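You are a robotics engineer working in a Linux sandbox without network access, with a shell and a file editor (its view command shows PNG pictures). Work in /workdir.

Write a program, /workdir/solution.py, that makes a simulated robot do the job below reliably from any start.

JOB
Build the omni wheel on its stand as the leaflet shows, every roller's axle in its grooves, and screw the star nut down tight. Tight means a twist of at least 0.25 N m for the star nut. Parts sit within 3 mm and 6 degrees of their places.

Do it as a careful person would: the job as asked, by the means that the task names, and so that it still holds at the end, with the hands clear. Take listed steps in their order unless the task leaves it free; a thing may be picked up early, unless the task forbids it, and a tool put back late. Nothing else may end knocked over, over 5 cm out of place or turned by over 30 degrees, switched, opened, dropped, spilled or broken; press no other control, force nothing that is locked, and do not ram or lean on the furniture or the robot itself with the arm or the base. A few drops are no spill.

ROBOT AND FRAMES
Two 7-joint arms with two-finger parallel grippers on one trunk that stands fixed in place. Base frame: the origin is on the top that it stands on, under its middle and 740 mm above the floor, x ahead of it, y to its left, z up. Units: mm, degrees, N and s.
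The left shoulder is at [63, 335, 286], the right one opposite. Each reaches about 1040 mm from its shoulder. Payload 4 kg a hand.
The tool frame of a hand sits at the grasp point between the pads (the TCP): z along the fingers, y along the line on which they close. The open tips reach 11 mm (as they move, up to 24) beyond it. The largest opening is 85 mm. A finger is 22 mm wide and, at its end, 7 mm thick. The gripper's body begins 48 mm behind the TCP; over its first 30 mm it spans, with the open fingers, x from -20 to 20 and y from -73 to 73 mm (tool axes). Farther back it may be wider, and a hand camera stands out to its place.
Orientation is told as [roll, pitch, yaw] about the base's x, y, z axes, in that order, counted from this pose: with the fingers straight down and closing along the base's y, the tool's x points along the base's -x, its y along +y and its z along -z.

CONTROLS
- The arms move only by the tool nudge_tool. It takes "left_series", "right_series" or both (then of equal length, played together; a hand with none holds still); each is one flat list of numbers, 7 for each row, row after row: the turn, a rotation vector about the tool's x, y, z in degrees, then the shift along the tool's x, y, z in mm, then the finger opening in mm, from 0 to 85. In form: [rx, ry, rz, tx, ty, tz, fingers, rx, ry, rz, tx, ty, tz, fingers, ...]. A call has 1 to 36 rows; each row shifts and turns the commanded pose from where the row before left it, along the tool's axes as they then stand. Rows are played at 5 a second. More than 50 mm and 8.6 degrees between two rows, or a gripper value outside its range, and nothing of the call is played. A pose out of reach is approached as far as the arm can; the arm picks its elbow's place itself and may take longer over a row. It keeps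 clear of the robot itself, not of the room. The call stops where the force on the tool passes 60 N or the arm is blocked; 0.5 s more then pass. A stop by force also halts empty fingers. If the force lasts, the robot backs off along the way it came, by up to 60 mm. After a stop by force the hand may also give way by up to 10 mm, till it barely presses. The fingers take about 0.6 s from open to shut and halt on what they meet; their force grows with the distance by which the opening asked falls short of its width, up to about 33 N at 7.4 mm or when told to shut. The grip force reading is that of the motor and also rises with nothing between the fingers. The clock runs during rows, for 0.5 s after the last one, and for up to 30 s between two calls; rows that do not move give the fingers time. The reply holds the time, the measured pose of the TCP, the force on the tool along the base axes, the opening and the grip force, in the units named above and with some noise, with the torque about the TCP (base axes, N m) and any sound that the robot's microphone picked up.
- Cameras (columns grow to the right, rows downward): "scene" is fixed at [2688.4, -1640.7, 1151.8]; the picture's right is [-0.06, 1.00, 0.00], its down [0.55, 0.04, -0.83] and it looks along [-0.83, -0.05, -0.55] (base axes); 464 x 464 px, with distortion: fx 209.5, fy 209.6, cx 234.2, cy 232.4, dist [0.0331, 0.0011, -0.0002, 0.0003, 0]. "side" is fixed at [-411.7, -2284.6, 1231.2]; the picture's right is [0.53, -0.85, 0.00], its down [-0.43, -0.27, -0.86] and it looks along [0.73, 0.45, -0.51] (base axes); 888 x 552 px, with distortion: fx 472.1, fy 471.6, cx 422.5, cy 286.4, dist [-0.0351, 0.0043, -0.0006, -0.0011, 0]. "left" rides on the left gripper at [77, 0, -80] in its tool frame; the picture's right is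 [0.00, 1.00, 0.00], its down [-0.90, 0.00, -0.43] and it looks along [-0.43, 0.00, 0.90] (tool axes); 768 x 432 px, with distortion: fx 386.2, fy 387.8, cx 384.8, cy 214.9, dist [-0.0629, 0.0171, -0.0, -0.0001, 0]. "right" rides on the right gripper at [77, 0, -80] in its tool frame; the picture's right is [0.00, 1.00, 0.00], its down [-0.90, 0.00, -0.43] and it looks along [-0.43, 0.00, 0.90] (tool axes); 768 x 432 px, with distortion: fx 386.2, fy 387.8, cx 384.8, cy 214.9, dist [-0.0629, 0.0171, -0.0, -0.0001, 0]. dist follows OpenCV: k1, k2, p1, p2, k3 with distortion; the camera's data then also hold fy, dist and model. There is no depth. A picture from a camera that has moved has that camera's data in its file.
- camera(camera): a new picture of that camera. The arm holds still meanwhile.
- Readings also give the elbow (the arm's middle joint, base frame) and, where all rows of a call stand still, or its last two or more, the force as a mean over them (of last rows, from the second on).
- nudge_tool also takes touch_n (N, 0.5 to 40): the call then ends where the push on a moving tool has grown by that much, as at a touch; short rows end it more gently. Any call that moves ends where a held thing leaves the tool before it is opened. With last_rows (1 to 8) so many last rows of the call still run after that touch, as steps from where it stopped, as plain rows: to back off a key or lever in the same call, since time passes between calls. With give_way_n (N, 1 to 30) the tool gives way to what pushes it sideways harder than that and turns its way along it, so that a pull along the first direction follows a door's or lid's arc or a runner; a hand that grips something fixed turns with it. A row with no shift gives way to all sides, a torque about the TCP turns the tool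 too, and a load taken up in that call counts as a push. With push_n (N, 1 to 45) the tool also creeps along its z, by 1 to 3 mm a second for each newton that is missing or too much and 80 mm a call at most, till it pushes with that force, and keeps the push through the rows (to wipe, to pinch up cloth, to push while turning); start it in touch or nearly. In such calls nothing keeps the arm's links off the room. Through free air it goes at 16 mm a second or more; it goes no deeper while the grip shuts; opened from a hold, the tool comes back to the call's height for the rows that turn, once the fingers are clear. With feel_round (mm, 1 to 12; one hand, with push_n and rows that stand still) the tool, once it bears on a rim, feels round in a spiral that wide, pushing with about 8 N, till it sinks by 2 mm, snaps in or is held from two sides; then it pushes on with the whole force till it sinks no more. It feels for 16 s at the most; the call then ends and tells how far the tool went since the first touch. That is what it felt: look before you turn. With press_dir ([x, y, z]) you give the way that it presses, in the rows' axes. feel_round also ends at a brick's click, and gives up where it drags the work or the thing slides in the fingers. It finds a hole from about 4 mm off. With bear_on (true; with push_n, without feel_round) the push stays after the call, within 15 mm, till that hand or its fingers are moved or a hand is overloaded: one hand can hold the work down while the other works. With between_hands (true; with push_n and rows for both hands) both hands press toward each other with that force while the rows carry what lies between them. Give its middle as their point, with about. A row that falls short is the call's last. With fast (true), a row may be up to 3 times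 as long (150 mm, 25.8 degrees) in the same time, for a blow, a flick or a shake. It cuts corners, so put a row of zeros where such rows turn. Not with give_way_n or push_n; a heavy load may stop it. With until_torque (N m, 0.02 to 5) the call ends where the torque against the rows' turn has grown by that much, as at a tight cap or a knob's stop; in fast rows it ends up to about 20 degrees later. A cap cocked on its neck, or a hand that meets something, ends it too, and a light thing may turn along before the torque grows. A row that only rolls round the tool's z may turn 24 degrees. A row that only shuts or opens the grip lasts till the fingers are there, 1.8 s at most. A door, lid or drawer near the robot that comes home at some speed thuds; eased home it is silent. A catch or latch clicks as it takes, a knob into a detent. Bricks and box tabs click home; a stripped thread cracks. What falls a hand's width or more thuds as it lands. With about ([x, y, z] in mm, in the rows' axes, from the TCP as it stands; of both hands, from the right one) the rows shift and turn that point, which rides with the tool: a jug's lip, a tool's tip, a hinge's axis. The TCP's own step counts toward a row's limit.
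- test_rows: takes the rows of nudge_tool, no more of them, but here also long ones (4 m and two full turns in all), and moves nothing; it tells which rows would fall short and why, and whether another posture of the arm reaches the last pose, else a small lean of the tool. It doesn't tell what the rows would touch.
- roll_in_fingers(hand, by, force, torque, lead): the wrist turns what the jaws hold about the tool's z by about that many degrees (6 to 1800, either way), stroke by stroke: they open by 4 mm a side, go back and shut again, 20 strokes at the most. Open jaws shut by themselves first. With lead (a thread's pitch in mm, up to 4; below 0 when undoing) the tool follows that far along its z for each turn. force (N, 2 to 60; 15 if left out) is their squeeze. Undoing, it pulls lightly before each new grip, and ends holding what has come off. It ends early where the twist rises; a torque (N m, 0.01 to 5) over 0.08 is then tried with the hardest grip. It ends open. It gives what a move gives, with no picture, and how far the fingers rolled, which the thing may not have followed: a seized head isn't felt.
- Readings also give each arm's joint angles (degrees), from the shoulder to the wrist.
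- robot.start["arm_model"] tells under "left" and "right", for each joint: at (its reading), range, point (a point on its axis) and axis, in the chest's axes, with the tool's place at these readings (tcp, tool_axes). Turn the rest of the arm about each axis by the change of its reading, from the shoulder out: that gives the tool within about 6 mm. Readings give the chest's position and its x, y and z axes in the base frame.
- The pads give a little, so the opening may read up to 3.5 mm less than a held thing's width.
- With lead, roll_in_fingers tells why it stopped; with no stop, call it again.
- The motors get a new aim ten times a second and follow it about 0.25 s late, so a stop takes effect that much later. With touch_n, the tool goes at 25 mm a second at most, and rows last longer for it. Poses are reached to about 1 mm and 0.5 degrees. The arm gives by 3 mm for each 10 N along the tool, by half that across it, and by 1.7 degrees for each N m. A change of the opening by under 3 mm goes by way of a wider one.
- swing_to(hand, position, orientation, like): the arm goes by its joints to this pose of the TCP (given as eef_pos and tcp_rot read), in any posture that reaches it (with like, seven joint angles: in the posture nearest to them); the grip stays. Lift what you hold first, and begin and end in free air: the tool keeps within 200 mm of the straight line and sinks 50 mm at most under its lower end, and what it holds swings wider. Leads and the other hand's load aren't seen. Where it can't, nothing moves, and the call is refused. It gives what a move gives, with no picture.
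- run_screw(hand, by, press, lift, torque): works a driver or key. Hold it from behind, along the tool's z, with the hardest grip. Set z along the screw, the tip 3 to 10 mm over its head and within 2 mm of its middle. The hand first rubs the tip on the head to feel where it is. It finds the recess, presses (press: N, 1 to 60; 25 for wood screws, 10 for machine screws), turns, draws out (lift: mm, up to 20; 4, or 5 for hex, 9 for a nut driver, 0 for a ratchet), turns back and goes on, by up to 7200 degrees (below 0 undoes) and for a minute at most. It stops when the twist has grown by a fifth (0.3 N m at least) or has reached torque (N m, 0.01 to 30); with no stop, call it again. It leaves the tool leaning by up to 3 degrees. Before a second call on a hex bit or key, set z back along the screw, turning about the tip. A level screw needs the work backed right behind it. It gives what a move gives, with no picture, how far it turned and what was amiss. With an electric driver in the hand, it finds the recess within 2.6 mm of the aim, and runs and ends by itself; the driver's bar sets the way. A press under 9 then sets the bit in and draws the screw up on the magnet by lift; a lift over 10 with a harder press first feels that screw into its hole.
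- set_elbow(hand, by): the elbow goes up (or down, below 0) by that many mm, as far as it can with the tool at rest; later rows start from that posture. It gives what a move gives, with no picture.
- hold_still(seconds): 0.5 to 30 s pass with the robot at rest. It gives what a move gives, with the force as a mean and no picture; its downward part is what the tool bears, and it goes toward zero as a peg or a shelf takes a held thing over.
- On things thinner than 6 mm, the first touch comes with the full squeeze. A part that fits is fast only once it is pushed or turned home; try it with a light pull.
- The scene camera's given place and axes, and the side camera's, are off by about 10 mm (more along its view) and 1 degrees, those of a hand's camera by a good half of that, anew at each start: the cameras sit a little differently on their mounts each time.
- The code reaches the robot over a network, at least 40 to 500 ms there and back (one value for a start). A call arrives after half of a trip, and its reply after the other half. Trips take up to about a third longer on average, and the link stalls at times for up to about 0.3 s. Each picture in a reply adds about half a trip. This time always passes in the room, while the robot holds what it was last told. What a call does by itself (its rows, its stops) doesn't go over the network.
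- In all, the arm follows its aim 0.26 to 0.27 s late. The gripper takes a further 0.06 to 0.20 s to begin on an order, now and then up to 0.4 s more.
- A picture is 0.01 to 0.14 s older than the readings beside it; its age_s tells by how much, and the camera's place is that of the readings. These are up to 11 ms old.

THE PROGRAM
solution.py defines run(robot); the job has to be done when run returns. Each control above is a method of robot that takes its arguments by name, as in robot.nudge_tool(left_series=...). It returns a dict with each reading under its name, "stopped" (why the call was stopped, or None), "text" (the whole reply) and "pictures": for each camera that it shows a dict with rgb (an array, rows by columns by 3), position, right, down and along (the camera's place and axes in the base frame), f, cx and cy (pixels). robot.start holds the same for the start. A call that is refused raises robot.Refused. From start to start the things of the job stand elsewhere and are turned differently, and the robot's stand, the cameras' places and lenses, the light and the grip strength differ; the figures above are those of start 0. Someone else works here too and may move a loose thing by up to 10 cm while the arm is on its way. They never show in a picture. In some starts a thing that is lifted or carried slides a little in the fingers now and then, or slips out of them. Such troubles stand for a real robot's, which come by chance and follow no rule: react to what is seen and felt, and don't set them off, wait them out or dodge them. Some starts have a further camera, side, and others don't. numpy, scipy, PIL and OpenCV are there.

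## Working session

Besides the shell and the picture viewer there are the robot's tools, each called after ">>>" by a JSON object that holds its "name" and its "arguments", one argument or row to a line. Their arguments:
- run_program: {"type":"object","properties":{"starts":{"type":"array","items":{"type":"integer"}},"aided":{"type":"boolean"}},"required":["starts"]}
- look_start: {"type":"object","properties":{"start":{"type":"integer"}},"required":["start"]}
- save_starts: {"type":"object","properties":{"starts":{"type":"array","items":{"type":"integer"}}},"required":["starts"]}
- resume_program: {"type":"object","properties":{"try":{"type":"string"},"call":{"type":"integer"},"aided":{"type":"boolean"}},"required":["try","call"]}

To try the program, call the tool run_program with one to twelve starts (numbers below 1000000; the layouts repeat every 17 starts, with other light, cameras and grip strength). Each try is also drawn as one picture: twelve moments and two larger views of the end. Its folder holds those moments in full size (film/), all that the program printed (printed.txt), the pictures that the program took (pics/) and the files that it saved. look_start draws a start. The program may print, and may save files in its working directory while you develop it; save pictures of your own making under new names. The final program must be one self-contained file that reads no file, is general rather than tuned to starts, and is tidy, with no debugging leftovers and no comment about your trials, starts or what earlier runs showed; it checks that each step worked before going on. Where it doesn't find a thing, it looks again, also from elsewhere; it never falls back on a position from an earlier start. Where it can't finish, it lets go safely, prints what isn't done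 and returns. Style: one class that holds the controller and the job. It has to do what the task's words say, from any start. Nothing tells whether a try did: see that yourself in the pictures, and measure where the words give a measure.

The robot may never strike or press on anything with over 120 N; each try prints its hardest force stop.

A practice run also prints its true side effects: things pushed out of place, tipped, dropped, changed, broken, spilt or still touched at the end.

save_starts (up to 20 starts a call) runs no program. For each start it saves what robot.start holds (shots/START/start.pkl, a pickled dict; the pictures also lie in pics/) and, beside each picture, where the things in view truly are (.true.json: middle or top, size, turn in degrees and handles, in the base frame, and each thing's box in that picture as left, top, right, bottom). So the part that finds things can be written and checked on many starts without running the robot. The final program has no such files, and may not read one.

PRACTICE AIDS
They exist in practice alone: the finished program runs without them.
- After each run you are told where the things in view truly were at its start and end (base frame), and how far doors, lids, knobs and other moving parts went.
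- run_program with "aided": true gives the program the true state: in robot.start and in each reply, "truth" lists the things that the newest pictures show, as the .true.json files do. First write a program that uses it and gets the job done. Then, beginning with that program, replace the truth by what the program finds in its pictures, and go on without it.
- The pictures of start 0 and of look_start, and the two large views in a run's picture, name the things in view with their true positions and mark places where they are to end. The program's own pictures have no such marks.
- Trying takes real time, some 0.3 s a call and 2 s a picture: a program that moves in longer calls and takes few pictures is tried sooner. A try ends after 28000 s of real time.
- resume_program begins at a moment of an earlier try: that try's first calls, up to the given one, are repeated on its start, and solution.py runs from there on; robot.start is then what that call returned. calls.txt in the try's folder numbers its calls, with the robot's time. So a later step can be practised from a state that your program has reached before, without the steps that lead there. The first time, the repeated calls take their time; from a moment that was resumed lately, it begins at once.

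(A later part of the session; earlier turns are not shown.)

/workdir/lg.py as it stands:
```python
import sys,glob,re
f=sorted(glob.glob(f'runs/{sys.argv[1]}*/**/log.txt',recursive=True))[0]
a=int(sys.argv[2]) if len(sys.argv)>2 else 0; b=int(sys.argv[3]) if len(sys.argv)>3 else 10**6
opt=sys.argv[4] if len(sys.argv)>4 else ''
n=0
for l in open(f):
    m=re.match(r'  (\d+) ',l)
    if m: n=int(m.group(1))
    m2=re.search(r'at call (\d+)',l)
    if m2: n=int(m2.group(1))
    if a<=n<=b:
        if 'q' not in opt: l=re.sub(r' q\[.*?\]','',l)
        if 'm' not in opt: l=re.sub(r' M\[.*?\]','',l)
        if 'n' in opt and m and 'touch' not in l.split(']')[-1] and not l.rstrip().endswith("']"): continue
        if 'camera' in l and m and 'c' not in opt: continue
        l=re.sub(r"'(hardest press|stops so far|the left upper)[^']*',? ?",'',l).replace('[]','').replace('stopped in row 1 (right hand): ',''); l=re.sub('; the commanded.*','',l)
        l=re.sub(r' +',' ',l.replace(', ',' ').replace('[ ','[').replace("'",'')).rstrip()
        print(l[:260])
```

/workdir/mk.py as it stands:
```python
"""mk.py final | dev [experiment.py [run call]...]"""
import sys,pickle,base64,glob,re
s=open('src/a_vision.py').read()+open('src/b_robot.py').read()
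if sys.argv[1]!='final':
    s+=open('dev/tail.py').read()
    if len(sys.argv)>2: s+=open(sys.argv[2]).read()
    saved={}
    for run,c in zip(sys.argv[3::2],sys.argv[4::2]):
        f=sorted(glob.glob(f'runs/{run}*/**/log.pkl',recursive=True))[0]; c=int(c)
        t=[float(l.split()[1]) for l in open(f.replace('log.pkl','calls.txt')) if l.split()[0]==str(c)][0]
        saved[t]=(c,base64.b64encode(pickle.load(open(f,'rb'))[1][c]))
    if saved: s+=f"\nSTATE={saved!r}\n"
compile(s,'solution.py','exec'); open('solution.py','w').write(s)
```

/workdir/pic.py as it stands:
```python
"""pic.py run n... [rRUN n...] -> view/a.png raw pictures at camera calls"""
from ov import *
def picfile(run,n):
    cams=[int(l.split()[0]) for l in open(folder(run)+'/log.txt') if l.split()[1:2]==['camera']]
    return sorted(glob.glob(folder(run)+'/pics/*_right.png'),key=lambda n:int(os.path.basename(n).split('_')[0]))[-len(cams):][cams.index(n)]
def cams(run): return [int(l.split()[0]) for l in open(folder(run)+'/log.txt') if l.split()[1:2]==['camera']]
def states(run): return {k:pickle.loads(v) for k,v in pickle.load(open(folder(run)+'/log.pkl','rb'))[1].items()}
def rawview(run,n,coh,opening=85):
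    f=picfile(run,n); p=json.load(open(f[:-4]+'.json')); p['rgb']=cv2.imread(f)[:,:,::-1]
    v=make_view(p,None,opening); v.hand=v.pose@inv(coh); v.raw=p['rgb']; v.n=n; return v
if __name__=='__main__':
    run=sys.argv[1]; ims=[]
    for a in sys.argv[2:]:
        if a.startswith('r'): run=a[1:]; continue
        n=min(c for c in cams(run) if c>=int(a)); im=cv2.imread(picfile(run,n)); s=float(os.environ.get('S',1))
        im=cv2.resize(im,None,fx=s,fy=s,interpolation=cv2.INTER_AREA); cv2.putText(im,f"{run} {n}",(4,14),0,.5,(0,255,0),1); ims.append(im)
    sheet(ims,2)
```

```bash
cd /workdir && python3 lg.py 035_start7 222 256 | cut -c1-230; echo; python3 lg.py 035_start7 96 128 | cut -c1-200 | head -70
```

```text
 223 nudge6 t413.1 [471.0 -251.5 90.6] [0.2 -41.9 -52.8] F[0.9 -1.5 0.0] w58.2
 fit star nut [510.1 -303.3 -0.7] h6.7 t0.6 d[-0.3 -0.3 1. ][-0.1 0.6 -0.5] s0.86
 fit star nut [510.3 -303.3 24. ] h6.6 t0.7 d[-0.1 0.2 -0.9][-0.1 -0.7 0.6] s0.57
grasp [star nut ] at call 224
 225 nudge2 {touch_n: 6} t417.4 [503.7 -293.8 30.2] [0.0 -41.5 -53.1] F[0.3 -0.5 -0.2] w58.2
 226 nudge2 t418.4 [505.4 -294.9 27.9] [-0.6 -41.3 -53.2] F[0.4 -0.9 -0.4] w58.2
 227 nudge2 t419.5 [506.0 -295.0 28.8] [-0.6 -41.3 -52.7] F[0.7 0.6 0.7] w58.2
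 228 nudge3 t421.2 [506.0 -295.0 28.8] [-0.6 -41.3 -52.7] F[0.3 -0.5 0.0] w39.8
 229 nudge1 {touch_n: 15} t422.2 [506.2 -295.7 38.8] [-0.6 -41.3 -52.7] F[-0.7 0.4 -0.3] w39.8
 230 nudge3 t423.5 [506.0 -295.2 38.9] [-0.6 -41.3 -52.7] F[0.1 -0.5 -0.5] w39.8
 231 nudge6 t425.4 [473.6 -236.0 122.6] [-0.6 -41.3 -52.7] F[-0.3 0.9 -0.5] w39.8
grasp -> True
set_down at call 231
 232 nudge3 t426.8 [471.1 -236.7 224.0] [-0.5 -41.2 -52.8] F[0.8 -0.4 0.5] w39.8
 233 swing0 t434.6 [529.8 -307.7 225.0] [0.0 74.1 -98.5] F[0.1 0.5 -0.4] w39.8
 234 nudge7 t436.8 [528.9 -307.7 93.6] [0.9 73.8 -97.5] F[-0.1 -0.2 0.1] w0.1 stopped in row 7 (right hand): the held thing left the tool
 235 nudge3 {touch_n: 4} t440.9 [528.6 -307.1 17.1] [0.9 74.1 -97.4] F[0.6 0.5 0.7] w0.1 stopped in row 3 (right hand): the force on the tool changed by as much as was asked
!! Mishap the star nut slipped (call 235)
free_hand at call 235
let_go [16.1 40] at call 235
 236 nudge3 t442.4 [528.6 -307.1 17.2] [0.9 74.1 -97.4] F[0.2 0.3 0.3] w15.7
 237 nudge4 t443.9 [521.7 -346.1 29.5] [0.9 74.0 -97.4] F[-0.5 -0.1 -0.5] w15.7
 238 nudge5 t445.5 [522.8 -344.7 226.2] [0.9 73.8 -97.5] F[-0.2 0.7 0.0] w15.7
survey [] at call 238
 239 swing0 t455.0 [527.4 -201.1 335.4] [-0.2 25.1 180.0] F[0.0 -0.2 0.3] w15.7
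 240 nudge4 t456.5 [526.9 -201.0 335.8] [-0.1 24.9 -179.9] F[0.4 0.5 0.4] w85.3
 242 swing0 t459.3 [727.4 -201.0 335.0] [-0.2 24.8 180.0] F[0.1 0.1 -0.1] w85.3
 243 nudge4 t460.8 [727.4 -201.0 336.0] [0.3 25.1 -179.8] F[-0.3 -0.2 0.3] w85.3
 245 swing0 t464.9 [237.2 -211.0 335.4] [-0.2 24.8 180.0] F[0.0 0.5 0.4] w85.3
 246 nudge4 t466.4 [237.3 -210.8 335.4] [0.2 25.4 -179.9] F[0.1 -0.4 0.2] w85.3
 fit star nut [523.4 -106.5 42.3] h10.3 t26.8 d[ 5.4 1.7 -12.7][4.6 4. -6.5] s0.57
 fit star nut [517.1 -27. 29.8] h54.8 t7.1 d[1.6 -1.3 1.9][0.1 -7.1 -6.8] s0.56
 fit star nut [517.3 -36.7 17.1] h52.3 t12.7 d[-2.8 -3.9 7.8][5.1 -7.6 5. ] s0.62
 fit star nut [517.7 -28.4 35.1] h54.6 t14.3 d[-2.7 2.2 -2.9][4.6 6.1 -7.4] s0.57
 fit star nut [524.8 -36.7 10.8] h46.3 t22.0 d[-0.5 -5.2 0.8][-0.3 0.5 -1.6] s0.57
 fit star nut [515.8 -25.8 30.8] h48.0 t19.9 d[1.6 -0.3 0.2][ 4.8 -10.2 -3.5] s0.57
 fit star nut [429.7 -89.2 7.4] h38.9 t3.0 d[1.8 -0.3 0.4][-2.7 1.3 2.9] s0.61
 fit star nut [432.2 -90.5 33.2] h33.6 t9.2 d[3.1 2.9 -1.5][-2.9 -8.8 2.1] s0.66
 fit star nut [425. -82.6 6.9] h38.7 t20.9 d[1.9 0.8 -1.7][-0.9 0.6 2.6] s0.70
 fit star nut [432.5 -91.4 33.7] h36.1 t20.8 d[2.8 -0.1 -2.7][-0.9 -0.8 0.2] s0.71
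 fit star nut [424.7 -88.3 6.8] h38.5 t15.2 d[4. 0. -0.2][-3.1 -5.8 1.6] s0.59
 fit star nut [431.7 -89.4 30. ] h38.4 t16.1 d[1.2 0.5 0.7][-5.3 3.7 -1.1] s0.62
 fit star nut [426.7 -94.1 6. ] h31.7 t20.3 d[2.6 1. -1.3][-0.7 -2.2 -2.8] s0.60
 fit star nut [432.2 -94.3 8.6] h36.5 t20.5 d[0.9 0.2 0.5][1.6 3.3 1.8] s0.62
 fit star nut [425.7 -87.6 26.1] h32.8 t12.9 d[-0.4 -2.3 4.5][10.1 4.7 4.8] s0.56
 fit star nut [434.2 -88.9 9.8] h27.9 t14.0 d[0.7 0.2 1.5][2.8 7.2 -8.6] s0.56
 fit star nut [427.4 -89.4 31.5] h30.0 t12.8 d[2.3 0.6 0.6][3. -8.5 6.4] s0.59
 fit star nut [431.3 -84.2 9.5] h32.4 t17.7 d[1. -0.2 1.1][-0.5 4.5 -2.6] s0.67
 fit star nut [524.5 -102.4 59.5] h12.2 t7.0 d[4.5 -0.2 -9.8][-7. -0.5 -6.2] s0.55
 fit star nut [519.3 -96.7 26.2] h6.0 t21.7 d[0. 0. 0.][0. 0. 0.] s0.00
 fit star nut [524.1 -101.1 55.2] h0.3 t14.7 d[4.3 -6.2 -4. ][-7.1 2.1 5.3] s0.45
 fit star nut [516.9 -102.2 32.4] h5.6 t24.5 d[0.3 -0.8 6.9][6.4 -1.3 -1.9] s0.50
 fit star nut [528. -107.2 75.3] h3.1 t19.9 d[-3.8 -1.4 -26.6][-13.5 -0.5 4.5] s0.40
 fit star nut [517.6 -108.1 31.4] h2.0 t14.0 d[0.8 -2.6 5.3][3.5 -6.9 -3.3] s0.40
 fit star nut [529.4 -97.1 61.6] h4.2 t20.0 d[ 3. -0.8 -14.6][3.6 0.2 -0. ] s0.53
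 fit star nut [522.7 -110.7 33.7] h5.7 t18.9 d[1.9 -4.3 6.3][3.3 -3.8 -1.7] s0.67
 fit star nut [524.1 -101.3 56.9] h10.0 t12.1 d[4.3 4.3 -6.6][9.8 -1.5 -4.6] s0.51
 fit star nut [529.1 -94.4 30. ] h15.0 t13.5 d[5.8 10. 4.1][1.8 9.4 8.9] s0.53
 fit star nut [523.5 -99.6 49.3] h15.1 t10.3 d[6. -1.7 1.6][ 4.9 -10.8 -9. ] s0.33
 fit star nut [525.5 -95.3 27.9] h2.6 t13.3 d[1.2 4.2 0.5][-0.4 11. -3.8] s0.43
 fit star nut [523.1 -99.4 49.5] h3.5 t11.0 d[5.6 -4.5 2.4][-1.8 -12.9 3. ] s0.37
 fit star nut [519.9 -86.6 48.3] h-0.3 t81.3 d[1.6 6.3 0.6][8.5 -6.1 4.2] s0.78
 fit star nut [520.1 -112.3 47.3] h0.6 t82.2 d[-0.9 -5.3 -1.5][7.6 5.1 -5.1] s0.67
 fit star nut [512.4 -90.5 44.3] h12.3 t87.5 d[-2.6 2.3 2.6][2.2 -8.6 4.3] s0.58
 fit star nut [516.9 -114.1 44.4] h11.0 t85.3 d[-6.8 -2.4 -1.6][4.4 9.9 -3.4] s0.55
 fit star nut [510. -89.2 42. ] h36.0 t90.0 d[0. 0. 0.][0. 0. 0.] s0.00
 fit star nut [530.9 -111.8 46.4] h31.1 t88.3 d[3.6 -4.4 -5.8][-2. 5. -6.3] s0.58
 fit star nut [492.3 -87.3 43.1] h46.9 t85.4 d[-5.2 1.1 -14.4][5. -4.5 -9.2] s0.69
 fit star nut [536.4 -122.7 40.7] h51.9 t89.4 d[-5. 1.3 -17.5][-0.6 -0.9 -0.4] s0.63
 fit star nut [494.4 -105.7 44.4] h73.8 t88.8 d[-12.9 2.4 -5.3][1. 7.7 -3.2] s0.41
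 fit star nut [527. -106.1 42. ] h66.0 t90.0 d[0. 0. 0.][0. 0. 0.] s0.00
 fit star nut [491.3 -110.5 45.1] h82.5 t86.9 d[-11.9 3.1 -10.2][3.1 1.5 1.2] s0.61
 fit star nut [515.1 -106.6 45.9] h84.8 t85.0 d[-4.3 -3.9 12. ][4.9 -3.7 1.8] s0.64
 fit star nut [503.1 -104.8 42. ] h96.0 t90.0 d[0. 0. 0.][0. 0. 0.] s0.00
 fit star nut [523.3 -105.6 41.1] h97.3 t80.8 d[-2.9 0.9 4.7][9.2 -1.3 -0.2] s0.70
 fit star nut [504.1 -109.1 42. ] h111.0 t90.0 d[0. 0. 0.][0. 0. 0.] s0.00
 fit star nut [538.2 -95.8 47.6] h127.1 t85.9 d[ 0.2 -5.6 -11.8][ 3.3 -15.9 5.8] s0.39
 fit star nut [506.2 -113. 42. ] h126.0 t90.0 d[0. 0. 0.][0. 0. 0.] s0.00
 fit star nut [538.2 -93.6 43.8] h131.2 t89.6 d[-3.1 -1.8 -12.6][0.5 -5.2 -1.5] s0.36
 fit star nut [509.3 -116.2 42. ] h141.0 t90.0 d[0. 0. 0.][0. 0. 0.] s0.00
 fit star nut [524.8 -97. 42. ] h141.0 t90.0 d[0. 0. 0.][0. 0. 0.] s0.00
 fit star nut [513.1 -118.5 42. ] h156.0 t90.0 d[0. 0. 0.][0. 0. 0.] s0.00
 fit star nut [527.9 -86.6 47.5] h160.8 t84.2 d[-0.5 -5.5 -10.5][-5.8 -4.8 0.2] s0.65
 fit star nut [517.3 -119.8 42. ] h171.0 t90.0 d[0. 0. 0.][0. 0. 0.] s0.00
 fit star nut [521.2 -95.4 42. ] h171.0 t90.0 d[0. 0. 0.][0. 0. 0.] s0.00
 fit star nut [435.8 -93.3 22.9] h38.4 t2.1 d[2.5 0.4 -2.1][-1.5 -1.5 2.3] s0.59
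 fit star nut [437.9 -95.3 49.4] h32.6 t5.4 d[3. 2.5 0.3][-2.4 -4.8 3.3] s0.58
 fit star nut [441.2 -92.6 19.3] h40.3 t26.1 d[ 7.2 -10.5 -3.3][4.4 0.2 4.7] s0.61
 fit star nut [443.9 -108.3 42.4] h31.8 t38.5 d[0.2 15.3 1.2][12.1 17.8 -4.8] s0.50
 fit star nut [434.3 -97.5 27.8] h30.7 t17.6 d[3.3 -4.8 3.8][3.3 -7.7 -5.5] s0.61
 fit star nut [440.7 -94.6 48.2] h32.1 t19.8 d[3.2 2.3 -0.5][-7.8 -0.4 5.6] s0.49
 fit star nut [432.6 -97.8 22.5] h31.4 t18.2 d[3.7 2.3 -2.3][1.3 -3.3 -3.4] s0.54
 fit star nut [436.6 -93.1 44. ] h32.2 t13.7 d[2.4 0.5 4.8][9.3 5. 2.5] s0.50
 fit star nut [437.7 -97.9 23.1] h35.1 t21.1 d[1.3 2.7 -2.2][0.7 1.3 -0.5] s0.53
 fit star nut [432.7 -92.8 44.9] h31.5 t14.2 d[0.3 -1.3 4. ][10.2 7.3 6.9] s0.48
 fit star nut [447.1 -82.4 25.3] h38.7 t20.6 d[11.8 6.1 -3.8][-1.3 2.2 1.3] s0.29
 fit star nut [433.8 -104.6 28.5] h37.0 t25.2 d[-10. 5.2 19.8][15. 6.1 1.2] s0.48
 fit star nut [445.5 -90.9 17.1] h34.4 t27.9 d[3.2 -8.3 -9.2][2.9 -5.4 1.4] s0.42
 fit star nut [441.5 -107.6 40.8] h38.4 t40.6 d[-1.2 14.5 5.7][12.6 14.6 -8.4] s0.53
 fit star nut [420.3 -62. 43.6] h39.1 t88.4 d[ 8.3 1.6 -17.8][1.6 3.1 -1.9] s0.94
 fit star nut [438.5 -101.2 42. ] h36.0 t90.0 d[0. 0. 0.][0. 0. 0.] s0.00
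 fit star nut [412.9 -72.6 45.4] h61.3 t84.9 d[ 4.1 3.4 -13.5][5. 10.2 -2.5] s0.73
 fit star nut [435.9 -89.3 44.7] h46.0 t77.6 d[5.6 -2.7 9.8][-12.5 5.3 -2.2] s0.38
 fit star nut [424.6 -83.6 42.4] h60.8 t89.4 d[6.6 0.4 3.8][0.8 -5.2 -5.4] s0.58
 fit star nut [447. -93. 42.3] h60.6 t88.3 d[7.2 -0.3 -3.4][1.9 5.5 4.5] s0.49
 fit star nut [429.8 -91.9 42.1] h81.7 t70.3 d[2.4 0.1 12.4][-19.8 1.5 -4.7] s0.52
 fit star nut [453.6 -96.8 38.7] h83.4 t86.4 d[ 1.3 3.3 -12. ][-3.7 -2.4 0.9] s0.50
 fit star nut [428.4 -95.1 41.7] h90.2 t71.1 d[0.5 -0.3 11.5][-18.6 -4.2 -10.3] s0.66
 fit star nut [454.9 -93.6 41. ] h92.9 t89.2 d[-0.8 1. -13.2][0.8 3.1 0.6] s0.70
 fit star nut [431.6 -108.9 33.2] h119.0 t72.0 d[-12.2 -8.8 9.8][-17.9 7.9 1. ] s0.65
 fit star nut [456.1 -93. 40.1] h116.0 t89.0 d[-6. 1.9 -13.7][1.1 -5. -1.7] s0.48
 fit star nut [437.5 -117.3 29.5] h148.8 t78.0 d[-20.1 -12.5 6.7][-10.3 21.8 10.1] s0.73
 fit star nut [446. -99.7 34.4] h131.2 t86.3 d[-10.9 7.6 0.8][3.6 -5. 3.7] s0.54
 fit star nut [437.1 -117.1 31.2] h148.3 t82.6 d[-16.3 -10.8 1.8][-7.5 7.4 -1.4] s0.48
 fit star nut [445.8 -84.5 41.1] h145.0 t79.7 d[-2.5 0.9 -7.9][10.5 -4.4 -4.1] s0.50
 fit star nut [429.7 -97.7 44.8] h154.6 t74.5 d[2.8 2.8 12.7][-15.5 -1.3 -0.5] s0.39
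 fit star nut [442.6 -82.1 42.2] h156.6 t81.5 d[-2.6 -0.2 -7.6][-8.5 -0.6 -0.1] s0.37
 fit star nut [425.2 -98.9 47.9] h165.3 t88.8 d[8.1 5.9 11.8][-0.9 -5.7 -4.5] s0.47
 fit star nut [435.1 -77.9 43. ] h156.3 t84.9 d[1.5 -1. -9.3][5.7 14.9 3.8] s0.47
 fit star nut [442.6 -101.3 42.2] h179.1 t69.2 d[-7.9 0.2 9.9][-20.8 -6.9 -0.4] s0.59
 fit star nut [436.5 -73. 42.1] h172.8 t82.4 d[-4.8 -0.1 -13.9][6.9 12.8 -6.7] s0.57
 fit star nut [446.8 -110.4 43. ] h-155.1 t87.8 d[-6.4 1. -2. ][-2.1 3.9 1.5] s0.42
 fit star nut [439.6 -82.7 40.8] h-157.0 t83.6 d[-9.7 1.2 -1.8][-6.4 -2.1 1.6] s0.52
 fit star nut [592.2 68.3 32.9] h25.8 t12.8 d[-3.4 -5.5 9.4][-9. -1.7 -3.8] s0.51
 fit star nut [596.2 64.7 54.5] h28.0 t21.2 d[-1.8 2.3 -6.7][-0.8 -3.2 3.4] s0.36
 fit star nut [591.5 71.6 26.4] h27.6 t16.0 d[2.8 -2.1 1.5][-7.8 -3.4 -3.7] s0.38
 fit star nut [596.8 66.5 56.6] h29.7 t13.4 d[-5.2 3.3 -6.9][-2.5 8.3 0.7] s0.40
 fit star nut [595.2 63.5 28.5] h25.8 t13.1 d[1.6 -5.2 1.9][-1.2 -15.6 -5.7] s0.53
 fit star nut [593.7 69.2 52.5] h25.8 t13.6 d[-4.9 4.1 -1.1][-1.7 15.1 5.6] s0.45
 fit star nut [595.7 64.1 28.2] h25.3 t12.8 d[-2.5 -2.1 1.3][9. 1.4 -4.5] s0.54
 fit star nut [593. 69.9 53. ] h27.5 t15.0 d[-1.9 5.3 -2. ][6.8 0.9 3. ] s0.43
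 fit star nut [598.8 68.1 27.6] h28.9 t14.4 d[-2.7 -3. 1.9][3.5 6.4 -1.9] s0.48
 fit star nut [591.4 64.9 56.4] h27.9 t18.8 d[-1. 7.6 -6.7][1.1 -2.7 3.3] s0.40
 fit star nut [595.7 72. 39. ] h25.6 t27.6 d[0.4 -1.5 13.9][6.7 -2.3 -1.8] s0.34
 fit star nut [591.9 57.9 66.4] h31.2 t30.8 d[-0.2 6.2 -19.9][11.5 2.8 -3.9] s0.41
 fit star nut [592.6 81.3 44.4] h31.3 t85.7 d[3.4 2.4 8.3][4.5 1.6 8.5] s0.27
 fit star nut [601.1 74.8 49.5] h40.1 t83.9 d[7.5 -7.5 6.6][-6.7 -10.4 5.8] s0.41
 fit star nut [590.9 73.8 46. ] h60.8 t83.6 d[-0.9 4. 13.5][-5.6 15.5 5.9] s0.36
 fit star nut [609.6 69.8 42.9] h56.8 t82.7 d[9.5 -0.9 -4.8][ 7. -11.6 3.6] s0.35
 fit star nut [591.1 83.3 47.1] h63.6 t87.8 d[8.3 5.1 8.9][2.8 3.9 17.1] s0.37
 fit star nut [612.4 73. 46.9] h67.8 t83.7 d[10.1 -4.9 -7.8][6.6 -8. -3.5] s0.40
 fit star nut [588.6 82.5 50.5] h66.4 t79.4 d[8.7 8.5 9.1][10.5 -8.5 1.2] s0.51
 fit star nut [614.7 75.6 45.1] h74.5 t89.8 d[ 8.8 -3.1 -11.4][0.2 0.5 -2. ] s0.36
 fit star nut [570.6 77.6 49.1] h93.9 t79.6 d[5.6 7.1 -6.4][-10.3 3.5 4.4] s0.43
 fit star nut [591.7 83. 43.6] h91.7 t88.1 d[11. -1.6 10. ][2. -1.8 -4.5] s0.44
 fit star nut [588.5 73.1 52.6] h106.1 t82.7 d[2.5 10.6 12. ][7.4 1.4 4. ] s0.48
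 fit star nut [591.6 83.4 43.2] h92.4 t87.8 d[11.6 -1.2 7.1][1.7 12.5 -4.6] s0.44
 fit star nut [576. 71.4 45.8] h113.6 t81.8 d[8.4 3.8 1.1][-8.4 -6.7 3.8] s0.38
 fit star nut [608.5 84.8 46. ] h120.8 t81.1 d[ 3.9 -4. -11.3][9. -1.3 -6.6] s0.42
 fit star nut [570.3 68.4 43.4] h146.7 t84.0 d[14.2 1.4 -2.3][6.2 11.8 1.5] s0.34
 fit star nut [601.6 73.1 48.3] h136.1 t84.9 d[-4.6 -6.3 1.6][5.1 -1.1 -0.3] s0.41
 fit star nut [569.7 62.7 49.9] h153.4 t87.9 d[16.4 7.9 -3.2][2.3 3.5 7.2] s0.38
 fit star nut [582.2 82.6 47.5] h152.1 t86.0 d[15.5 -5.5 4.4][4.1 -2.2 -2.9] s0.39
 fit star nut [588. 66. 48.5] h160.4 t86.5 d[4.2 6.5 9.6][3.3 -4.4 4.1] s0.48
 fit star nut [596. 86.6 48.8] h163.6 t85.3 d[1.8 -6.8 -6.9][4.7 1.4 -0.5] s0.41
 fit star nut [591.6 47.6 46.1] h-178.1 t83.4 d[2.4 4.1 -7.4][-6.7 2.1 -2.4] s0.39
 fit star nut [597.8 82.2 39.2] h176.4 t86.6 d[-3.8 2.8 -2.5][ 3.1 3.2 -11.7] s0.55
 fit star nut [596.3 49.8 44.8] h-163.4 t82.4 d[3.5 2.8 -5. ][-7.7 1.9 -4.7] s0.36
 fit star nut [590.3 77.4 40.1] h-164.9 t87.3 d[2.1 1.9 1.6][2.7 0. 6.8] s0.36
 fit star nut [444.3 -93.5 23.1] h126.2 t2.7 d[-4.2 0.2 -1.9][0.6 2.7 0.2] s0.62
 fit star nut [438.5 -95.8 22.1] h120.5 t18.3 d[-2.6 -1.6 -3.8][-3.5 0.3 -5.9] s0.69
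 fit star nut [445.6 -94.6 48.6] h120.1 t14.1 d[-5.8 -2.3 1.4][-7.7 -0.3 6.3] s0.60
 fit star nut [443.5 -100.6 25.4] h128.3 t21.8 d[-3.4 1.6 -2.4][3.2 -2.2 0.9] s0.61
 fit star nut [443.1 -88.2 46.1] h124.1 t21.5 d[-0.7 1.1 3.3][-2.8 -1. 3.7] s0.44
 fit star nut [454.1 -89. 22.9] h125.5 t23.4 d[0.5 -6.5 -4.7][-3.6 -0.4 1.2] s0.63
 fit star nut [441.9 -90. 46.8] h121.8 t19.3 d[-1.5 0.8 3.2][3.3 1. 2.5] s0.45
 fit star nut [452.9 -83.2 20.9] h129.7 t22.1 d[-0.9 -4.1 -7.3][0.1 3.2 5.3] s0.76
 fit star nut [441.4 -90.1 51.1] h129.7 t18.8 d[0.3 2.9 -1. ][3.1 2.7 -3. ] s0.43
 fit star nut [437. -84.2 27.7] h133.9 t28.4 d[2.7 3.5 1.4][-8.3 -2. 5.3] s0.50
 fit star nut [447.2 -95.8 54. ] h125.3 t22.9 d[-3.5 3.3 -5.8][-0.4 1.1 2.7] s0.47
 fit star nut [443.2 -86.9 33.8] h132.5 t21.7 d[-0.8 -4.3 9.3][-0.7 -0.3 8. ] s0.38
 fit star nut [447. -95.5 52.9] h124.6 t22.4 d[-3.5 -1.5 -4.9][-0.8 1.2 -0.6] s0.61
 fit star nut [436.4 -97.4 43. ] h123.9 t87.9 d[-2.7 1. 8.1][-2.1 -2.1 0.4] s0.26
 fit star nut [448.2 -85.5 42. ] h126.0 t90.0 d[0. 0. 0.][0. 0. 0.] s0.00
 fit star nut [431.3 -103.2 42. ] h141.0 t90.0 d[0. 0. 0.][0. 0. 0.] s0.00
 fit star nut [446.4 -87.9 42. ] h150.4 t89.7 d[-2.1 -0. 3.3][-0.4 -9.4 0.7] s0.28
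 fit star nut [435.1 -105.5 42. ] h156.0 t90.0 d[0. 0. 0.][0. 0. 0.] s0.00
 fit star nut [445.1 -83. 42. ] h156.0 t90.0 d[0. 0. 0.][0. 0. 0.] s0.00
 fit star nut [441.1 -104.5 42.3] h171.3 t78.1 d[-1.4 0.3 2.5][-11.9 0.3 0.2] s0.67
 fit star nut [443.9 -77.7 42.2] h176.6 t75.4 d[0. -0.2 -4.7][-14.6 -5.6 -0. ] s0.76
 fit star nut [442.1 -103.3 42.6] h176.1 t75.4 d[1.3 0.6 3.8][-14.6 -9.9 -0.4] s0.80
 fit star nut [441.4 -77.6 42.3] h176.3 t75.6 d[-0.7 -0.3 -4.7][-14.4 9.8 0.1] s0.79
 fit star nut [450.9 -106.5 41.5] h-166.8 t87.5 d[-2.4 -0.5 -1.6][-2.8 -7.9 3.3] s0.68
 fit star nut [444.3 -81.5 42.1] h-164.1 t85.2 d[-5.2 -0.1 0.6][-4.9 5.2 -2.3] s0.61
 fit star nut [457.5 -104.2 40.2] h-140.2 t87.6 d[-4.2 -1.8 -3.6][2.4 3.8 0.7] s0.47
 fit star nut [439.3 -84.1 41.8] h-135.8 t84.3 d[-1.3 0.2 1.3][-5.6 -8.1 -2. ] s0.61
 fit star nut [443.2 -94.7 49.2] h-127.2 t72.7 d[2.9 7.2 13.1][17.3 1.7 -0.8] s0.38
 fit star nut [438.7 -85.3 43. ] h-129.8 t85.0 d[-1.6 -1. 2.2][-5. 1. -2.7] s0.63
< truncated lines 189-1261 >
...17.2 58.9] h-142.1 t77.2 d[-4.1 3.1 4.9][-12.9 1.7 -5.9] s0.34
 fit star nut [319.7 -325. 58.8] h-129.4 t82.7 d[-5.7 -3.2 4.2][-7.2 -3.2 -3. ] s0.26
 fit star nut [304. -316. 55.1] h-112.9 t88.7 d[-3.7 6.9 2.5][ 0.2 -12.9 9.8] s0.28
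 fit star nut [321.1 -325.2 57.2] h-120.1 t80.9 d[-2.4 -4.8 1.8][-9. -9. -1.8] s0.27
 fit star nut [304.7 -315.6 55.6] h-109.8 t86.9 d[-5.5 6.4 4.2][3. -0.8 12.4] s0.22
 fit star nut [324.3 -318.1 61.4] h-104.0 t80.5 d[-5.8 -0.6 -0.8][-8.9 -7. -12.1] s0.31
 fit star nut [306.5 -319.6 59.4] h-103.7 t78.7 d[-2.4 2.6 8. ][10.7 6.7 -10.1] s0.30
 fit star nut [332.5 -316.4 64.7] h-95.0 t80.1 d[-1.4 2.7 -10. ][ 9.9 -13.9 1.5] s0.42
 fit star nut [288.7 -319.1 58.7] h-65.5 t70.2 d[-5.5 3.3 -8.9][19.5 -15. 4.6] s0.25
 fit star nut [329.5 -299.8 58.5] h-66.2 t87.5 d[-10.8 -3.5 -13.5][-2.5 0. -10.4] s0.34
 fit star nut [290.5 -320.1 62.4] h-55.0 t73.8 d[-8. -0.4 -5.7][16.5 -11.5 -2.3] s0.30
 fit star nut [325.8 -296.9 58.6] h-48.1 t86.5 d[-7. -3.4 -14.2][-3.5 2.9 0.3] s0.42
 fit star nut [291.2 -323.2 64.5] h-45.9 t81.7 d[-8.4 -2.5 -4.6][8.7 -5.7 -7.3] s0.28
 fit star nut [318.1 -297.3 65.6] h-33.2 t81.5 d[-4.7 3.6 -10.1][-8.5 2.7 1.6] s0.34
 fit star nut [301.2 -324.9 71.6] h-35.2 t79.8 d[-2.2 -9.6 2.5][10.7 -2.4 -17. ] s0.33
 fit star nut [316.8 -298.1 61.8] h-25.0 t88.7 d[1.5 -0.2 -9.1][-1.5 -4.1 5.1] s0.39
 fit star nut [297.4 -318.6 64. ] h-12.7 t76.3 d[-9.2 -2. 7.8][14.5 -9.4 -8.8] s0.48
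 fit star nut [455.5 -69.7 59.3] h79.8 t5.5 d[4.3 4.5 10.4][5.4 -1.5 10.3] s0.56
 fit star nut [448.6 -65.4 51.1] h85.6 t26.8 d[8.6 -1.8 6. ][5. -3. -3.4] s0.88
 fit star nut [454.1 -66.5 81.8] h92.5 t9.8 d[ 7.5 -4.4 -11.9][-12.2 -2.8 -1.8] s0.80
 fit star nut [447.9 -71.3 55. ] h91.1 t24.6 d[4.9 1.9 10.8][8.4 -3.4 0.2] s0.76
 fit star nut [455.6 -65.2 78.5] h90.6 t19.5 d[ 2.9 1.2 -11.3][4.9 7.3 -0.5] s0.73
 fit star nut [463.8 -84.1 46.5] h91.2 t26.1 d[-4.2 -9.4 -3. ][-13.9 -9.8 -0. ] s0.81
 fit star nut [453.6 -79.9 68.4] h89.2 t28.1 d[-7.5 3.5 4.1][-13.6 4.8 0.4] s0.62
 fit star nut [465. -77.2 43. ] h93.9 t24.5 d[-3.2 -6. -5.8][-2.4 -4.7 2.2] s0.63
 fit star nut [453.7 -80.5 67.7] h92.0 t26.9 d[-6.5 4.6 3.4][-4.2 -6.2 -4.9] s0.67
 fit star nut [458.2 -78.6 55. ] h96.6 t22.8 d[-6.8 -5.9 10.6][-7.8 6.5 6.7] s0.78
 fit star nut [452. -82.8 73.3] h95.8 t22.4 d[-4.7 3.4 -5.4][-8.1 -7.8 -6.2] s0.60
 fit star nut [454. -61.1 55.7] h80.4 t23.3 d[10.3 -4.5 7.5][0.8 -1.3 -7.2] s0.78
 fit star nut [458.2 -70.5 79.8] h81.6 t26.5 d[9.3 3.9 -9.1][0.2 5.3 5.1] s0.80
 fit star nut [433.5 -81.8 64.1] h91.0 t65.8 d[-7.8 2.1 -0.5][-24.2 0.7 1.7] s0.83
 fit star nut [460.1 -70.4 61.8] h85.8 t82.0 d[3.6 0.2 -1.4][-8. 4.2 0.3] s0.87
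 fit star nut [437.1 -87.1 62.2] h104.6 t78.9 d[-9.1 0.2 0.2][-11.2 0.6 -9.6] s0.52
 fit star nut [459.5 -80.5 65.4] h104.1 t89.9 d[-8.5 -3.4 1.1][0.1 0.9 5.6] s0.70
 fit star nut [435.5 -87.9 66.5] h104.7 t80.7 d[-4.3 4.5 -3.3][-8.4 -14.7 -8. ] s0.72
 fit star nut [458.6 -64.4 59.6] h113.9 t87.4 d[4.5 2.4 -3.6][3. 6.2 5.8] s0.49
 fit star nut [442.4 -94.1 63.9] h129.3 t89.2 d[-8.2 1.9 -3.3][-0.8 -5.7 0.4] s0.60
 fit star nut [452.6 -74.9 69.2] h124.1 t84.7 d[-1.7 -7.2 7.2][-5.3 10.9 0.7] s0.52
 fit star nut [443.2 -97.3 65.6] h139.0 t85.4 d[-4.9 3.6 -7.1][-3.7 -10.6 -9.7] s0.51
 fit star nut [453.8 -64.8 58.2] h152.3 t88.9 d[2.2 3.8 -1.6][-1.3 -2.4 5.6] s0.62
 fit star nut [447.8 -83.7 59.1] h167.4 t88.2 d[0.5 -2.9 6.8][1.9 2.5 3.4] s0.56
 fit star nut [456.6 -75.1 62. ] h171.1 t69.8 d[-5.7 0. 7.3][20.2 -6.1 1.1] s0.64
 fit star nut [455.1 -107.4 67. ] h169.7 t82.8 d[-4.1 5. -16.4][ 6.9 -10.1 3.5] s0.62
 fit star nut [446.7 -84.8 63.5] h-168.6 t78.2 d[4.3 -1.5 18.5][10.5 -9.2 20.1] s0.53
 fit star nut [456.6 -102.1 59.1] h-161.1 t74.6 d[ 1.8 -2.9 -11.6][-15.5 4.2 -2. ] s0.42
 fit star nut [447.7 -85.2 56.5] h178.8 t86.3 d[6.1 5.5 17.7][-3.1 16.1 4.4] s0.56
 fit star nut [459.5 -88.7 62. ] h-150.0 t90.0 d[0. 0. 0.][0. 0. 0.] s0.00
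 fit star nut [450.4 -69. 62.8] h-156.2 t86.1 d[-2. -0.8 3.1][-4. 6.3 -1.5] s0.84
 fit star nut [462.7 -81.4 60.3] h-130.1 t82.2 d[-3.1 -1.7 3.5][7.8 5. 0.5] s0.65
 fit star nut [445.6 -68.6 62. ] h-135.0 t90.0 d[0. 0. 0.][0. 0. 0.] s0.00
 fit star nut [465.7 -82.5 62. ] h-120.0 t90.0 d[0. 0. 0.][0. 0. 0.] s0.00
 fit star nut [444.3 -70.2 62. ] h-120.0 t90.0 d[0. 0. 0.][0. 0. 0.] s0.00
 fit star nut [467.4 -78.4 62. ] h-105.0 t90.0 d[0. 0. 0.][0. 0. 0.] s0.00
 fit star nut [443.6 -72. 62. ] h-105.0 t90.0 d[0. 0. 0.][0. 0. 0.] s0.00
 fit star nut [211.3 -309.4 43.5] h172.4 t17.2 d[-2.3 -6.7 -0.2][-4.8 2.6 -2.6] s0.45
 fit star nut [210.9 -301.5 67.8] h173.0 t19.0 d[-1.1 5. -0.5][-3.5 -4.7 2.8] s0.44
 fit star nut [218.8 -309.3 42.6] h175.1 t21.7 d[-3. -4.6 -4. ][1.4 -0.9 -0.6] s0.43
 fit star nut [211.6 -303.3 65.2] h175.2 t22.8 d[-3.1 5.3 4.3][2.1 0. 0.6] s0.40
 fit star nut [215.3 -304.5 51.1] h172.4 t20.4 d[-1.8 -2.8 4.1][9.8 1.6 0.5] s0.40
 fit star nut [212.9 -302.5 76.3] h174.8 t14.4 d[-7.4 9.3 -3.3][8.4 4.7 -2. ] s0.39
 fit star nut [217.5 -299.7 51.8] h171.3 t21.0 d[-7.5 -5.6 3.7][1.3 -4.4 -4.6] s0.42
 fit star nut [217.7 -309.3 70.4] h173.7 t24.6 d[-8.7 3.7 0.1][-1.7 7.1 3.3] s0.42
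 fit star nut [213.1 -300.4 48.6] h175.7 t19.8 d[-7.6 -6.5 3.9][-0.6 2.6 0.3] s0.45
 fit star nut [222.5 -304.9 83.3] h176.7 t30.5 d[-5.7 9.7 -15.2][-11.5 2.1 -0.2] s0.50
 fit star nut [205. -308. 45.2] h168.5 t26.4 d[-1.5 -3.9 0.2][3.7 -3.1 -2.8] s0.42
 fit star nut [215.1 -301.7 68.3] h168.2 t28.4 d[-2.7 6.5 -1.3][7.1 3.1 3. ] s0.38
 fit star nut [216. -309.7 63.8] h169.1 t78.4 d[-7. 1.8 17. ][-11.9 -5.5 5.7] s0.40
 fit star nut [220.4 -287.2 66.3] h171.9 t82.5 d[-9. -4.3 -15.1][-7.7 2.5 -5.3] s0.42
 fit star nut [211.3 -320. 60. ] h-173.5 t83.4 d[-0.5 -2. 5.8][-6.7 -2.7 3.1] s0.47
 fit star nut [208.6 -295.6 62.7] h-173.2 t83.3 d[-1.7 -0.7 -5.6][-6.7 2.4 -2.7] s0.42
 fit star nut [221.6 -314. 61.5] h-155.1 t77.5 d[-9.4 -0.5 7.3][-12.5 0.6 2.5] s0.36
 fit star nut [211.8 -297. 59.7] h-153.5 t89.8 d[-7.5 2.3 -2.1][0.2 -2.5 -2.6] s0.40
 fit star nut [220.8 -324.6 61.4] h-142.6 t89.7 d[0.7 -0.6 -2.6][0.4 -1.6 -8.1] s0.33
 fit star nut [205.6 -303.2 59.5] h-145.5 t84.1 d[-1. 2.5 1.1][-5.5 3.8 12.3] s0.36
 fit star nut [225.8 -313.1 60. ] h-133.5 t76.7 d[-6.5 -2. 1. ][-13.1 -7.2 -3.7] s0.33
 fit star nut [207.5 -298.2 61.2] h-133.7 t78.0 d[-7.8 0.8 0.2][-11.9 7.5 2.8] s0.28
 fit star nut [230.4 -314.5 55.9] h-120.3 t85.8 d[-2.5 -6.1 -4.9][-3.7 -9.1 -5.7] s0.41
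 fit star nut [210. -304.3 53.2] h-115.4 t89.6 d[-4.7 8.8 7. ][0.7 4.4 8.2] s0.36
 fit star nut [231.3 -309.5 53.7] h-104.3 t83.2 d[-1.8 -8.3 -5.2][-6.1 -7.6 -11.5] s0.40
 fit star nut [214. -302.7 57.4] h-101.8 t88.0 d[-6.8 4.6 12.1][-2. 5.8 0.2] s0.48
 fit star nut [233.3 -303.8 63.7] h-98.6 t84.9 d[-1.4 1.7 -7.8][-5. -17.6 -0.9] s0.44
 fit star nut [202.5 -307.1 57.5] h-74.7 t84.4 d[-2.9 4.5 1.6][5.3 -5.9 6.9] s0.28
 fit star nut [226.8 -300.4 63.8] h-69.3 t73.1 d[-0.6 1.8 -2.8][16.9 -3.3 0.3] s0.35
 fit star nut [195.6 -307.9 61.2] h-65.9 t81.3 d[-6.4 0.8 -4.1][8.8 0.5 7.7] s0.36
 fit star nut [219.1 -293.3 65.7] h-46.7 t74.6 d[-5.8 3.7 -0.7][15.5 4.7 2.6] s0.27
 fit star nut [200.5 -307.6 71.7] h-52.2 t84.0 d[-6.5 -9.7 1.9][6.1 1.4 4.3] s0.38
 fit star nut [224.5 -290.2 77.2] h-41.4 t77.3 d[1.4 15.2 -7.3][12.8 -5.7 -1.9] s0.40
 fit star nut [210.2 -318.3 60.3] h-32.7 t89.2 d[6.5 1.7 0.9][-0.8 -3.3 -1.2] s0.41
 fit star nut [224.3 -286.6 62.6] h-26.3 t87.2 d[6.2 0.6 -9.4][-2.8 -5.2 -1.5] s0.44
 fit star nut [208.9 -306.1 71. ] h-12.2 t78.6 d[-1.1 -9. 10.4][11.8 -9.4 -4.9] s0.39
 248 swing0 t500.6 [717.6 -201.0 335.8] [-0.1 24.8 179.8] F[-0.1 0.7 -0.3] w85.3
 249 nudge4 t502.1 [716.4 -200.6 335.0] [-0.2 25.3 -179.8] F[-0.5 0.6 0.0] w85.3
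!! TRUTH overturned 251 [([170.0 -1418.0 -730.0] 180)] [[669.2 -310.6 65.1] h178.6 t74.6 T105]
fetch [star nut ] at call 251
 252 swing0 t506.6 [689.3 -221.4 225.2] [49.4 -33.1 -113.9] F[0.0 -0.1 -0.4] w85.3
 253 nudge5 t508.3 [688.3 -221.7 165.5] [49.4 -33.1 -113.9] F[-0.4 0.2 0.1] w57.8
 255 nudge6 t510.4 [622.3 -230.8 108.8] [49.8 -33.4 -114.2] F[0.4 0.7 0.1] w57.8
 fit star nut [668.9 -314.4 59.9] h172.3 t77.3 d[1.2 -5.9 -2.4][-1.8 -5.3 4.4] s0.12
 fit star nut [671.6 -286.2 59.7] h175.7 t70.1 d[-0.8 -1.1 -0.3][5. 2.2 -2.5] s0.13
 fit star nut [676.2 -318.7 37.6] h-151.1 t24.0 d[ 3. 6. -12.8][1.9 3.4 -5.5] s0.09
 fit star nut [673.1 -313.5 62.7] h-145.3 t20.4 d[2.8 -9.6 11.9][-1.6 2.7 -3.3] s0.12
 fit star nut [677. -302.8 48.2] h-143.8 t22.9 d[-1.1 0.6 0.5][-1.3 2. 1.3] s0.16
 fit star nut [671.2 -319.2 59.7] h-132.4 t27.9 d[ 8.5 -13.7 11. ][-0.5 -7.5 -10.8] s0.17
 fit star nut [669.2 -263.9 54.9] h-139.5 t31.9 d[-16. -30.6 -3.4][-15.8 0.4 9.7] s0.33
 fit star nut [668.8 -281.4 77.1] h-152.8 t22.9 d[-14.2 20.8 1.6][-4.6 2.1 4. ] s0.21
 fit star nut [663.9 -263.7 56.6] h-154.0 t24.9 d[-16.3 -31.4 -2.5][-3.2 2.3 -6.3] s0.22
 fit star nut [673.1 -287.2 74.4] h-151.3 t24.2 d[-11.4 15. 1.5][-2.5 -1.5 3.7] s0.19
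 fit star nut [667.1 -305.2 47.7] h-147.7 t19.6 d[-1.8 3.2 1.7][3.7 0.6 -2. ] s0.12
 fit star nut [674.2 -304.7 70.3] h-147.0 t18.2 d[-0.3 -2.2 -0.7][2.2 -2.8 1. ] s0.21
 fit star nut [675.6 -319.9 36.4] h-140.1 t17.9 d[-5.2 11.9 -12.2][3.1 6.8 7.6] s0.10
 fit star nut [676.3 -300.2 65.6] h-143.0 t21.0 d[-5.9 -1.7 3.3][-0.2 -0.8 -5.8] s0.12
 fit star nut [680.8 -337.6 56.4] h-146.2 t84.1 d[ 9.2 -6.7 -18. ][-5.9 1.3 -3.7] s0.18
 fit star nut [664.8 -311.3 60.4] h-140.6 t82.8 d[8.5 2.6 11.9][-7.5 -7. 3.8] s0.11
 fit star nut [689.2 -327.6 49.3] h-139.2 t83.3 d[ 4.9 -13.7 -13.8][-6.5 -6.5 -5.4] s0.09
 fit star nut [668.5 -301.6 63.3] h-123.5 t86.6 d[-0.3 -0.2 5.7][-4.3 -9.2 10.8] s0.09
 fit star nut [683.3 -333.3 56.3] h-127.2 t84.6 d[20.5 -6.8 -8.9][-5.1 -9.6 -4.7] s0.14
 fit star nut [660.9 -311.5 68. ] h-115.9 t86.4 d[11.5 -5. 3.6][-3.5 -1.3 -8.2] s0.21
 fit star nut [691.5 -322.3 60.4] h-106.5 t88.9 d[14.1 -2.6 -8.3][1.3 -4.1 -4.4] s0.15
 fit star nut [662.1 -315.9 59. ] h-108.9 t89.7 d[14.1 4. 3. ][-0.3 6.5 0.9] s0.15
 fit star nut [676.8 -308.5 60. ] h-94.2 t88.3 d[5.7 -3. 10.2][-1.3 -6.7 -7.6] s0.07
 fit star nut [664.5 -310. 62.1] h-83.9 t86.6 d[6.6 1. 2.1][3.2 -3.2 10. ] s0.14
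 fit star nut [688. -312.3 61.2] h-72.3 t89.8 d[14.2 -1.9 2.4][-0.2 0.1 -1.1] s0.17
 fit star nut [666.8 -319.5 61.5] h-66.5 t86.3 d[14.7 1.6 -0.1][3.8 -5.9 -0.6] s0.20
 fit star nut [688.1 -306.9 62. ] h-58.3 t85.2 d[13. -1.1 3.6][-5. -1.3 8.6] s0.19
 fit star nut [656. -324.6 60.3] h-59.8 t89.4 d[10.6 2.7 -15.5][-0.6 2.4 -1.4] s0.15
 fit star nut [680.3 -309.2 60.3] h-33.9 t89.8 d[11.9 -2.8 14.4][0.5 8.4 9.8] s0.20
 fit star nut [662.1 -329.7 60.9] h-43.5 t89.5 d[12.2 2.1 -17.1][-0.5 1.1 1.7] s0.20
 fit star nut [677.8 -313.1 57. ] h-20.6 t83.3 d[11.7 -6.1 22.1][-6.5 6.6 3.7] s0.23
 fit star nut [665.2 -323.7 60.8] h-24.0 t86.4 d[ 5.4 2.2 -12.7][-3.5 -3.3 -3. ] s0.16
 fit star nut [678.6 -316.1 48.5] h-19.4 t89.0 d[11.4 -14.5 27.8][1.2 -7. -2.7] s0.12
 fit star nut [668.3 -328.4 50.1] h-17.3 t84.7 d[ 4. 12.9 -17.3][5.6 5.2 6.4] s0.07
 fit star nut [673. -292.9 58.1] h13.2 t79.2 d[3.7 -5. 6.9][11. 10.8 1.7] s0.10
 fit star nut [664.9 -314.8 61.7] h0.4 t83.9 d[-5.3 1.3 -3.7][6.1 2.3 1.2] s0.12
 fit star nut [670.8 -285.5 59.3] h14.6 t85.1 d[6.3 -3.7 0.5][4.9 -3. 2. ] s0.09
 fit star nut [677.9 -310.8 57.5] h16.0 t88.3 d[5.4 5.5 -2. ][1.7 1.6 -2.2] s0.10
 fit star nut [750.6 -306.6 13. ] h24.1 t22.6 d[0.8 3.5 3.7][-1.9 -11.4 -1.9] s0.59
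 fit star nut [909.1 -354.5 33.3] h18.4 t22.5 d[-1. 2.6 -3.3][-0.4 6.6 -3. ] s0.70
survey [ ] at call 256

 96 nudge6 t187.4 [722.1 -73.9 130.9] [0.2 20.1 152.7] F[0.9 0.2 0.1] w74.2
 fit white plate [748.4 -89.6 9. ] h17.2 t0.2 d[0.3 0.7 -1.7][0.1 -0.1 -0.1] s0.96
 fit white plate [748.4 -89.5 45. ] h62.3 t0.2 d[0.6 -0.3 1.6][0.2 0.2 0. ] s0.60
grasp [white plate ] at call 97
 98 nudge2 {touch_n: 6} t191.8 [743.6 -89.3 50.4] [0.2 20.1 152.2] F[0.4 0.8 0.0] w74.2
 99 nudge2 t192.8 [744.9 -87.0 50.6] [0.2 20.1 152.2] F[-1.0 1.0 0.0] w74.2
 100 nudge2 t193.9 [744.8 -86.9 51.8] [0.2 20.1 152.2] F[-0.4 -0.3 -0.5] w74.2
 101 nudge2 t195.0 [744.9 -86.9 50.3] [0.2 20.1 152.2] F[1.0 0.4 -0.5] w74.2
 102 nudge3 t196.7 [745.4 -87.1 50.6] [0.3 20.1 152.6] F[-0.2 -1.0 -0.4] w59.6
 103 nudge1 {touch_n: 15} t197.9 [745.8 -87.3 61.4] [0.3 20.1 152.6] F[-1.5 -1.0 1.8] w57.7
 104 nudge3 t199.2 [745.5 -86.9 61.4] [0.2 20.2 152.6] F[-0.2 -1.6 3.0] w57.7
 105 nudge6 t201.0 [719.6 -147.3 146.7] [0.2 20.1 152.6] F[0.7 1.0 -2.5] w57.7
 fit white plate [722.9 -150.1 104.3] h17.1 t4.2 d[0.7 0. -0.5][-1.7 3.5 -0. ] s0.27
 fit white plate [722.9 -150. 104.5] h17.1 t4.1 d[0.8 0.1 -0.3][-1.5 3.5 -0. ] s0.29
!! Mishap the white plate does not sit right in the fingers (call 106)
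free_hand [] at call 106
set_down at call 106
 107 nudge2 t202.8 [719.1 -146.2 224.0] [0.3 20.1 152.6] F[0.0 0.1 -1.5] w57.7
 108 swing0 t210.2 [504.6 -312.1 225.2] [0.0 20.1 -128.5] F[-0.6 0.2 -2.0] w57.7
 109 nudge7 t212.2 [504.0 -313.3 95.6] [0.0 20.1 -128.5] F[0.3 0.1 -1.8] w57.7
 110 nudge2 {touch_n: 4} t215.1 [504.4 -313.3 51.5] [0.0 20.1 -128.5] F[-0.2 -0.3 -2.1] w57.7 stopped in row 2 (right hand): the force on the tool changed by as much as was asked
let_go [73.7 40] at call 110
 111 nudge3 t216.5 [504.7 -314.2 51.6] [0.0 20.1 -128.5] F[0.5 0.6 -0.2] w74.0
 112 nudge4 t218.0 [497.3 -324.8 87.0] [0.1 19.9 -128.1] F[0.3 -0.5 -0.2] w74.0
 113 nudge4 t219.5 [496.2 -324.0 224.6] [0.1 19.8 -128.1] F[1.8 -0.5 0.1] w74.0
follow_stand at call 113
 114 swing0 t226.8 [457.4 -85.4 325.4] [0.0 24.8 179.8] F[0.5 0.0 0.2] w74.0
 115 nudge4 t228.3 [457.3 -85.4 325.4] [-0.2 25.2 -179.8] F[-0.6 0.8 0.0] w85.0
 fit stand [490.1 -84.4 0.2] h85.5 t0.2 d[0.1 0.6 0.2][-0.1 0.1 -0. ] s0.82
 fit stand [490.1 -84.4 0.2] h85.5 t0.2 d[-0.3 0.3 0.2][-0.1 0.1 -0.5] s0.82
see_on_stand [white plate np.float64(55.8) np.float64(62.8)] at call 116
 117 swing0 t230.4 [456.2 -85.1 224.8] [-0.1 25.1 179.7] F[0.2 0.2 0.3] w85.0
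 118 nudge4 t231.9 [455.7 -85.8 205.0] [0.1 24.8 -179.8] F[-0.1 -0.1 -0.1] w85.0
 fit white plate [490.8 -84.7 44.8] h86.0 t0.7 d[-0.2 -0.2 -15. ][0.6 -0.2 -0.1] s0.48
 120 nudge1 t233.1 [456.2 -85.7 226.2] [0.0 24.8 -179.8] F[0.2 -0.3 0.5] w85.0
 121 swing0 t234.2 [497.0 -85.3 224.4] [0.1 24.7 -179.8] F[0.0 -0.5 0.0] w85.0
 122 nudge4 t235.7 [495.8 -86.0 205.9] [-0.2 25.3 179.6] F[-0.2 -0.1 -0.3] w85.0
 fit white plate [490.7 -83.4 54.7] h85.7 t4.1 d[1.1 0. -5.1][4. -1. -0.4] s0.29
!! see_on_stand -> None (call 123)
search [white plate] at call 123
follow_stand at call 123
 124 nudge1 t236.8 [495.9 -85.4 224.1] [-0.2 25.3 179.6] F[-0.4 -0.5 -1.4] w85.0
 125 swing0 t238.6 [457.1 -85.4 326.0] [-0.2 25.0 179.8] F[-0.3 -1.0 -0.4] w85.0
 126 nudge4 t240.1 [457.5 -85.3 325.1] [0.4 25.1 -179.6] F[0.5 0.4 -0.6] w85.0
 fit stand [490.1 -84.2 0.2] h85.5 t0.2 d[0.3 0.6 0.2][0. -0.2 -0.1] s0.88
 fit stand [490. -84. 0.2] h85.5 t0.1 d[0.1 0.4 0.2][-0.1 0.1 -0.5] s0.86
survey [] at call 127
 128 swing0 t242.8 [527.0 -201.6 335.9] [-0.1 24.9 179.7] F[-0.2 -0.1 0.0] w85.0
```

```bash
cd /workdir && python3 pic.py 035_start7 97 106 && python3 mk.py dev && awk 'length>110' src/*.py | wc -l
```

```text
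0
```

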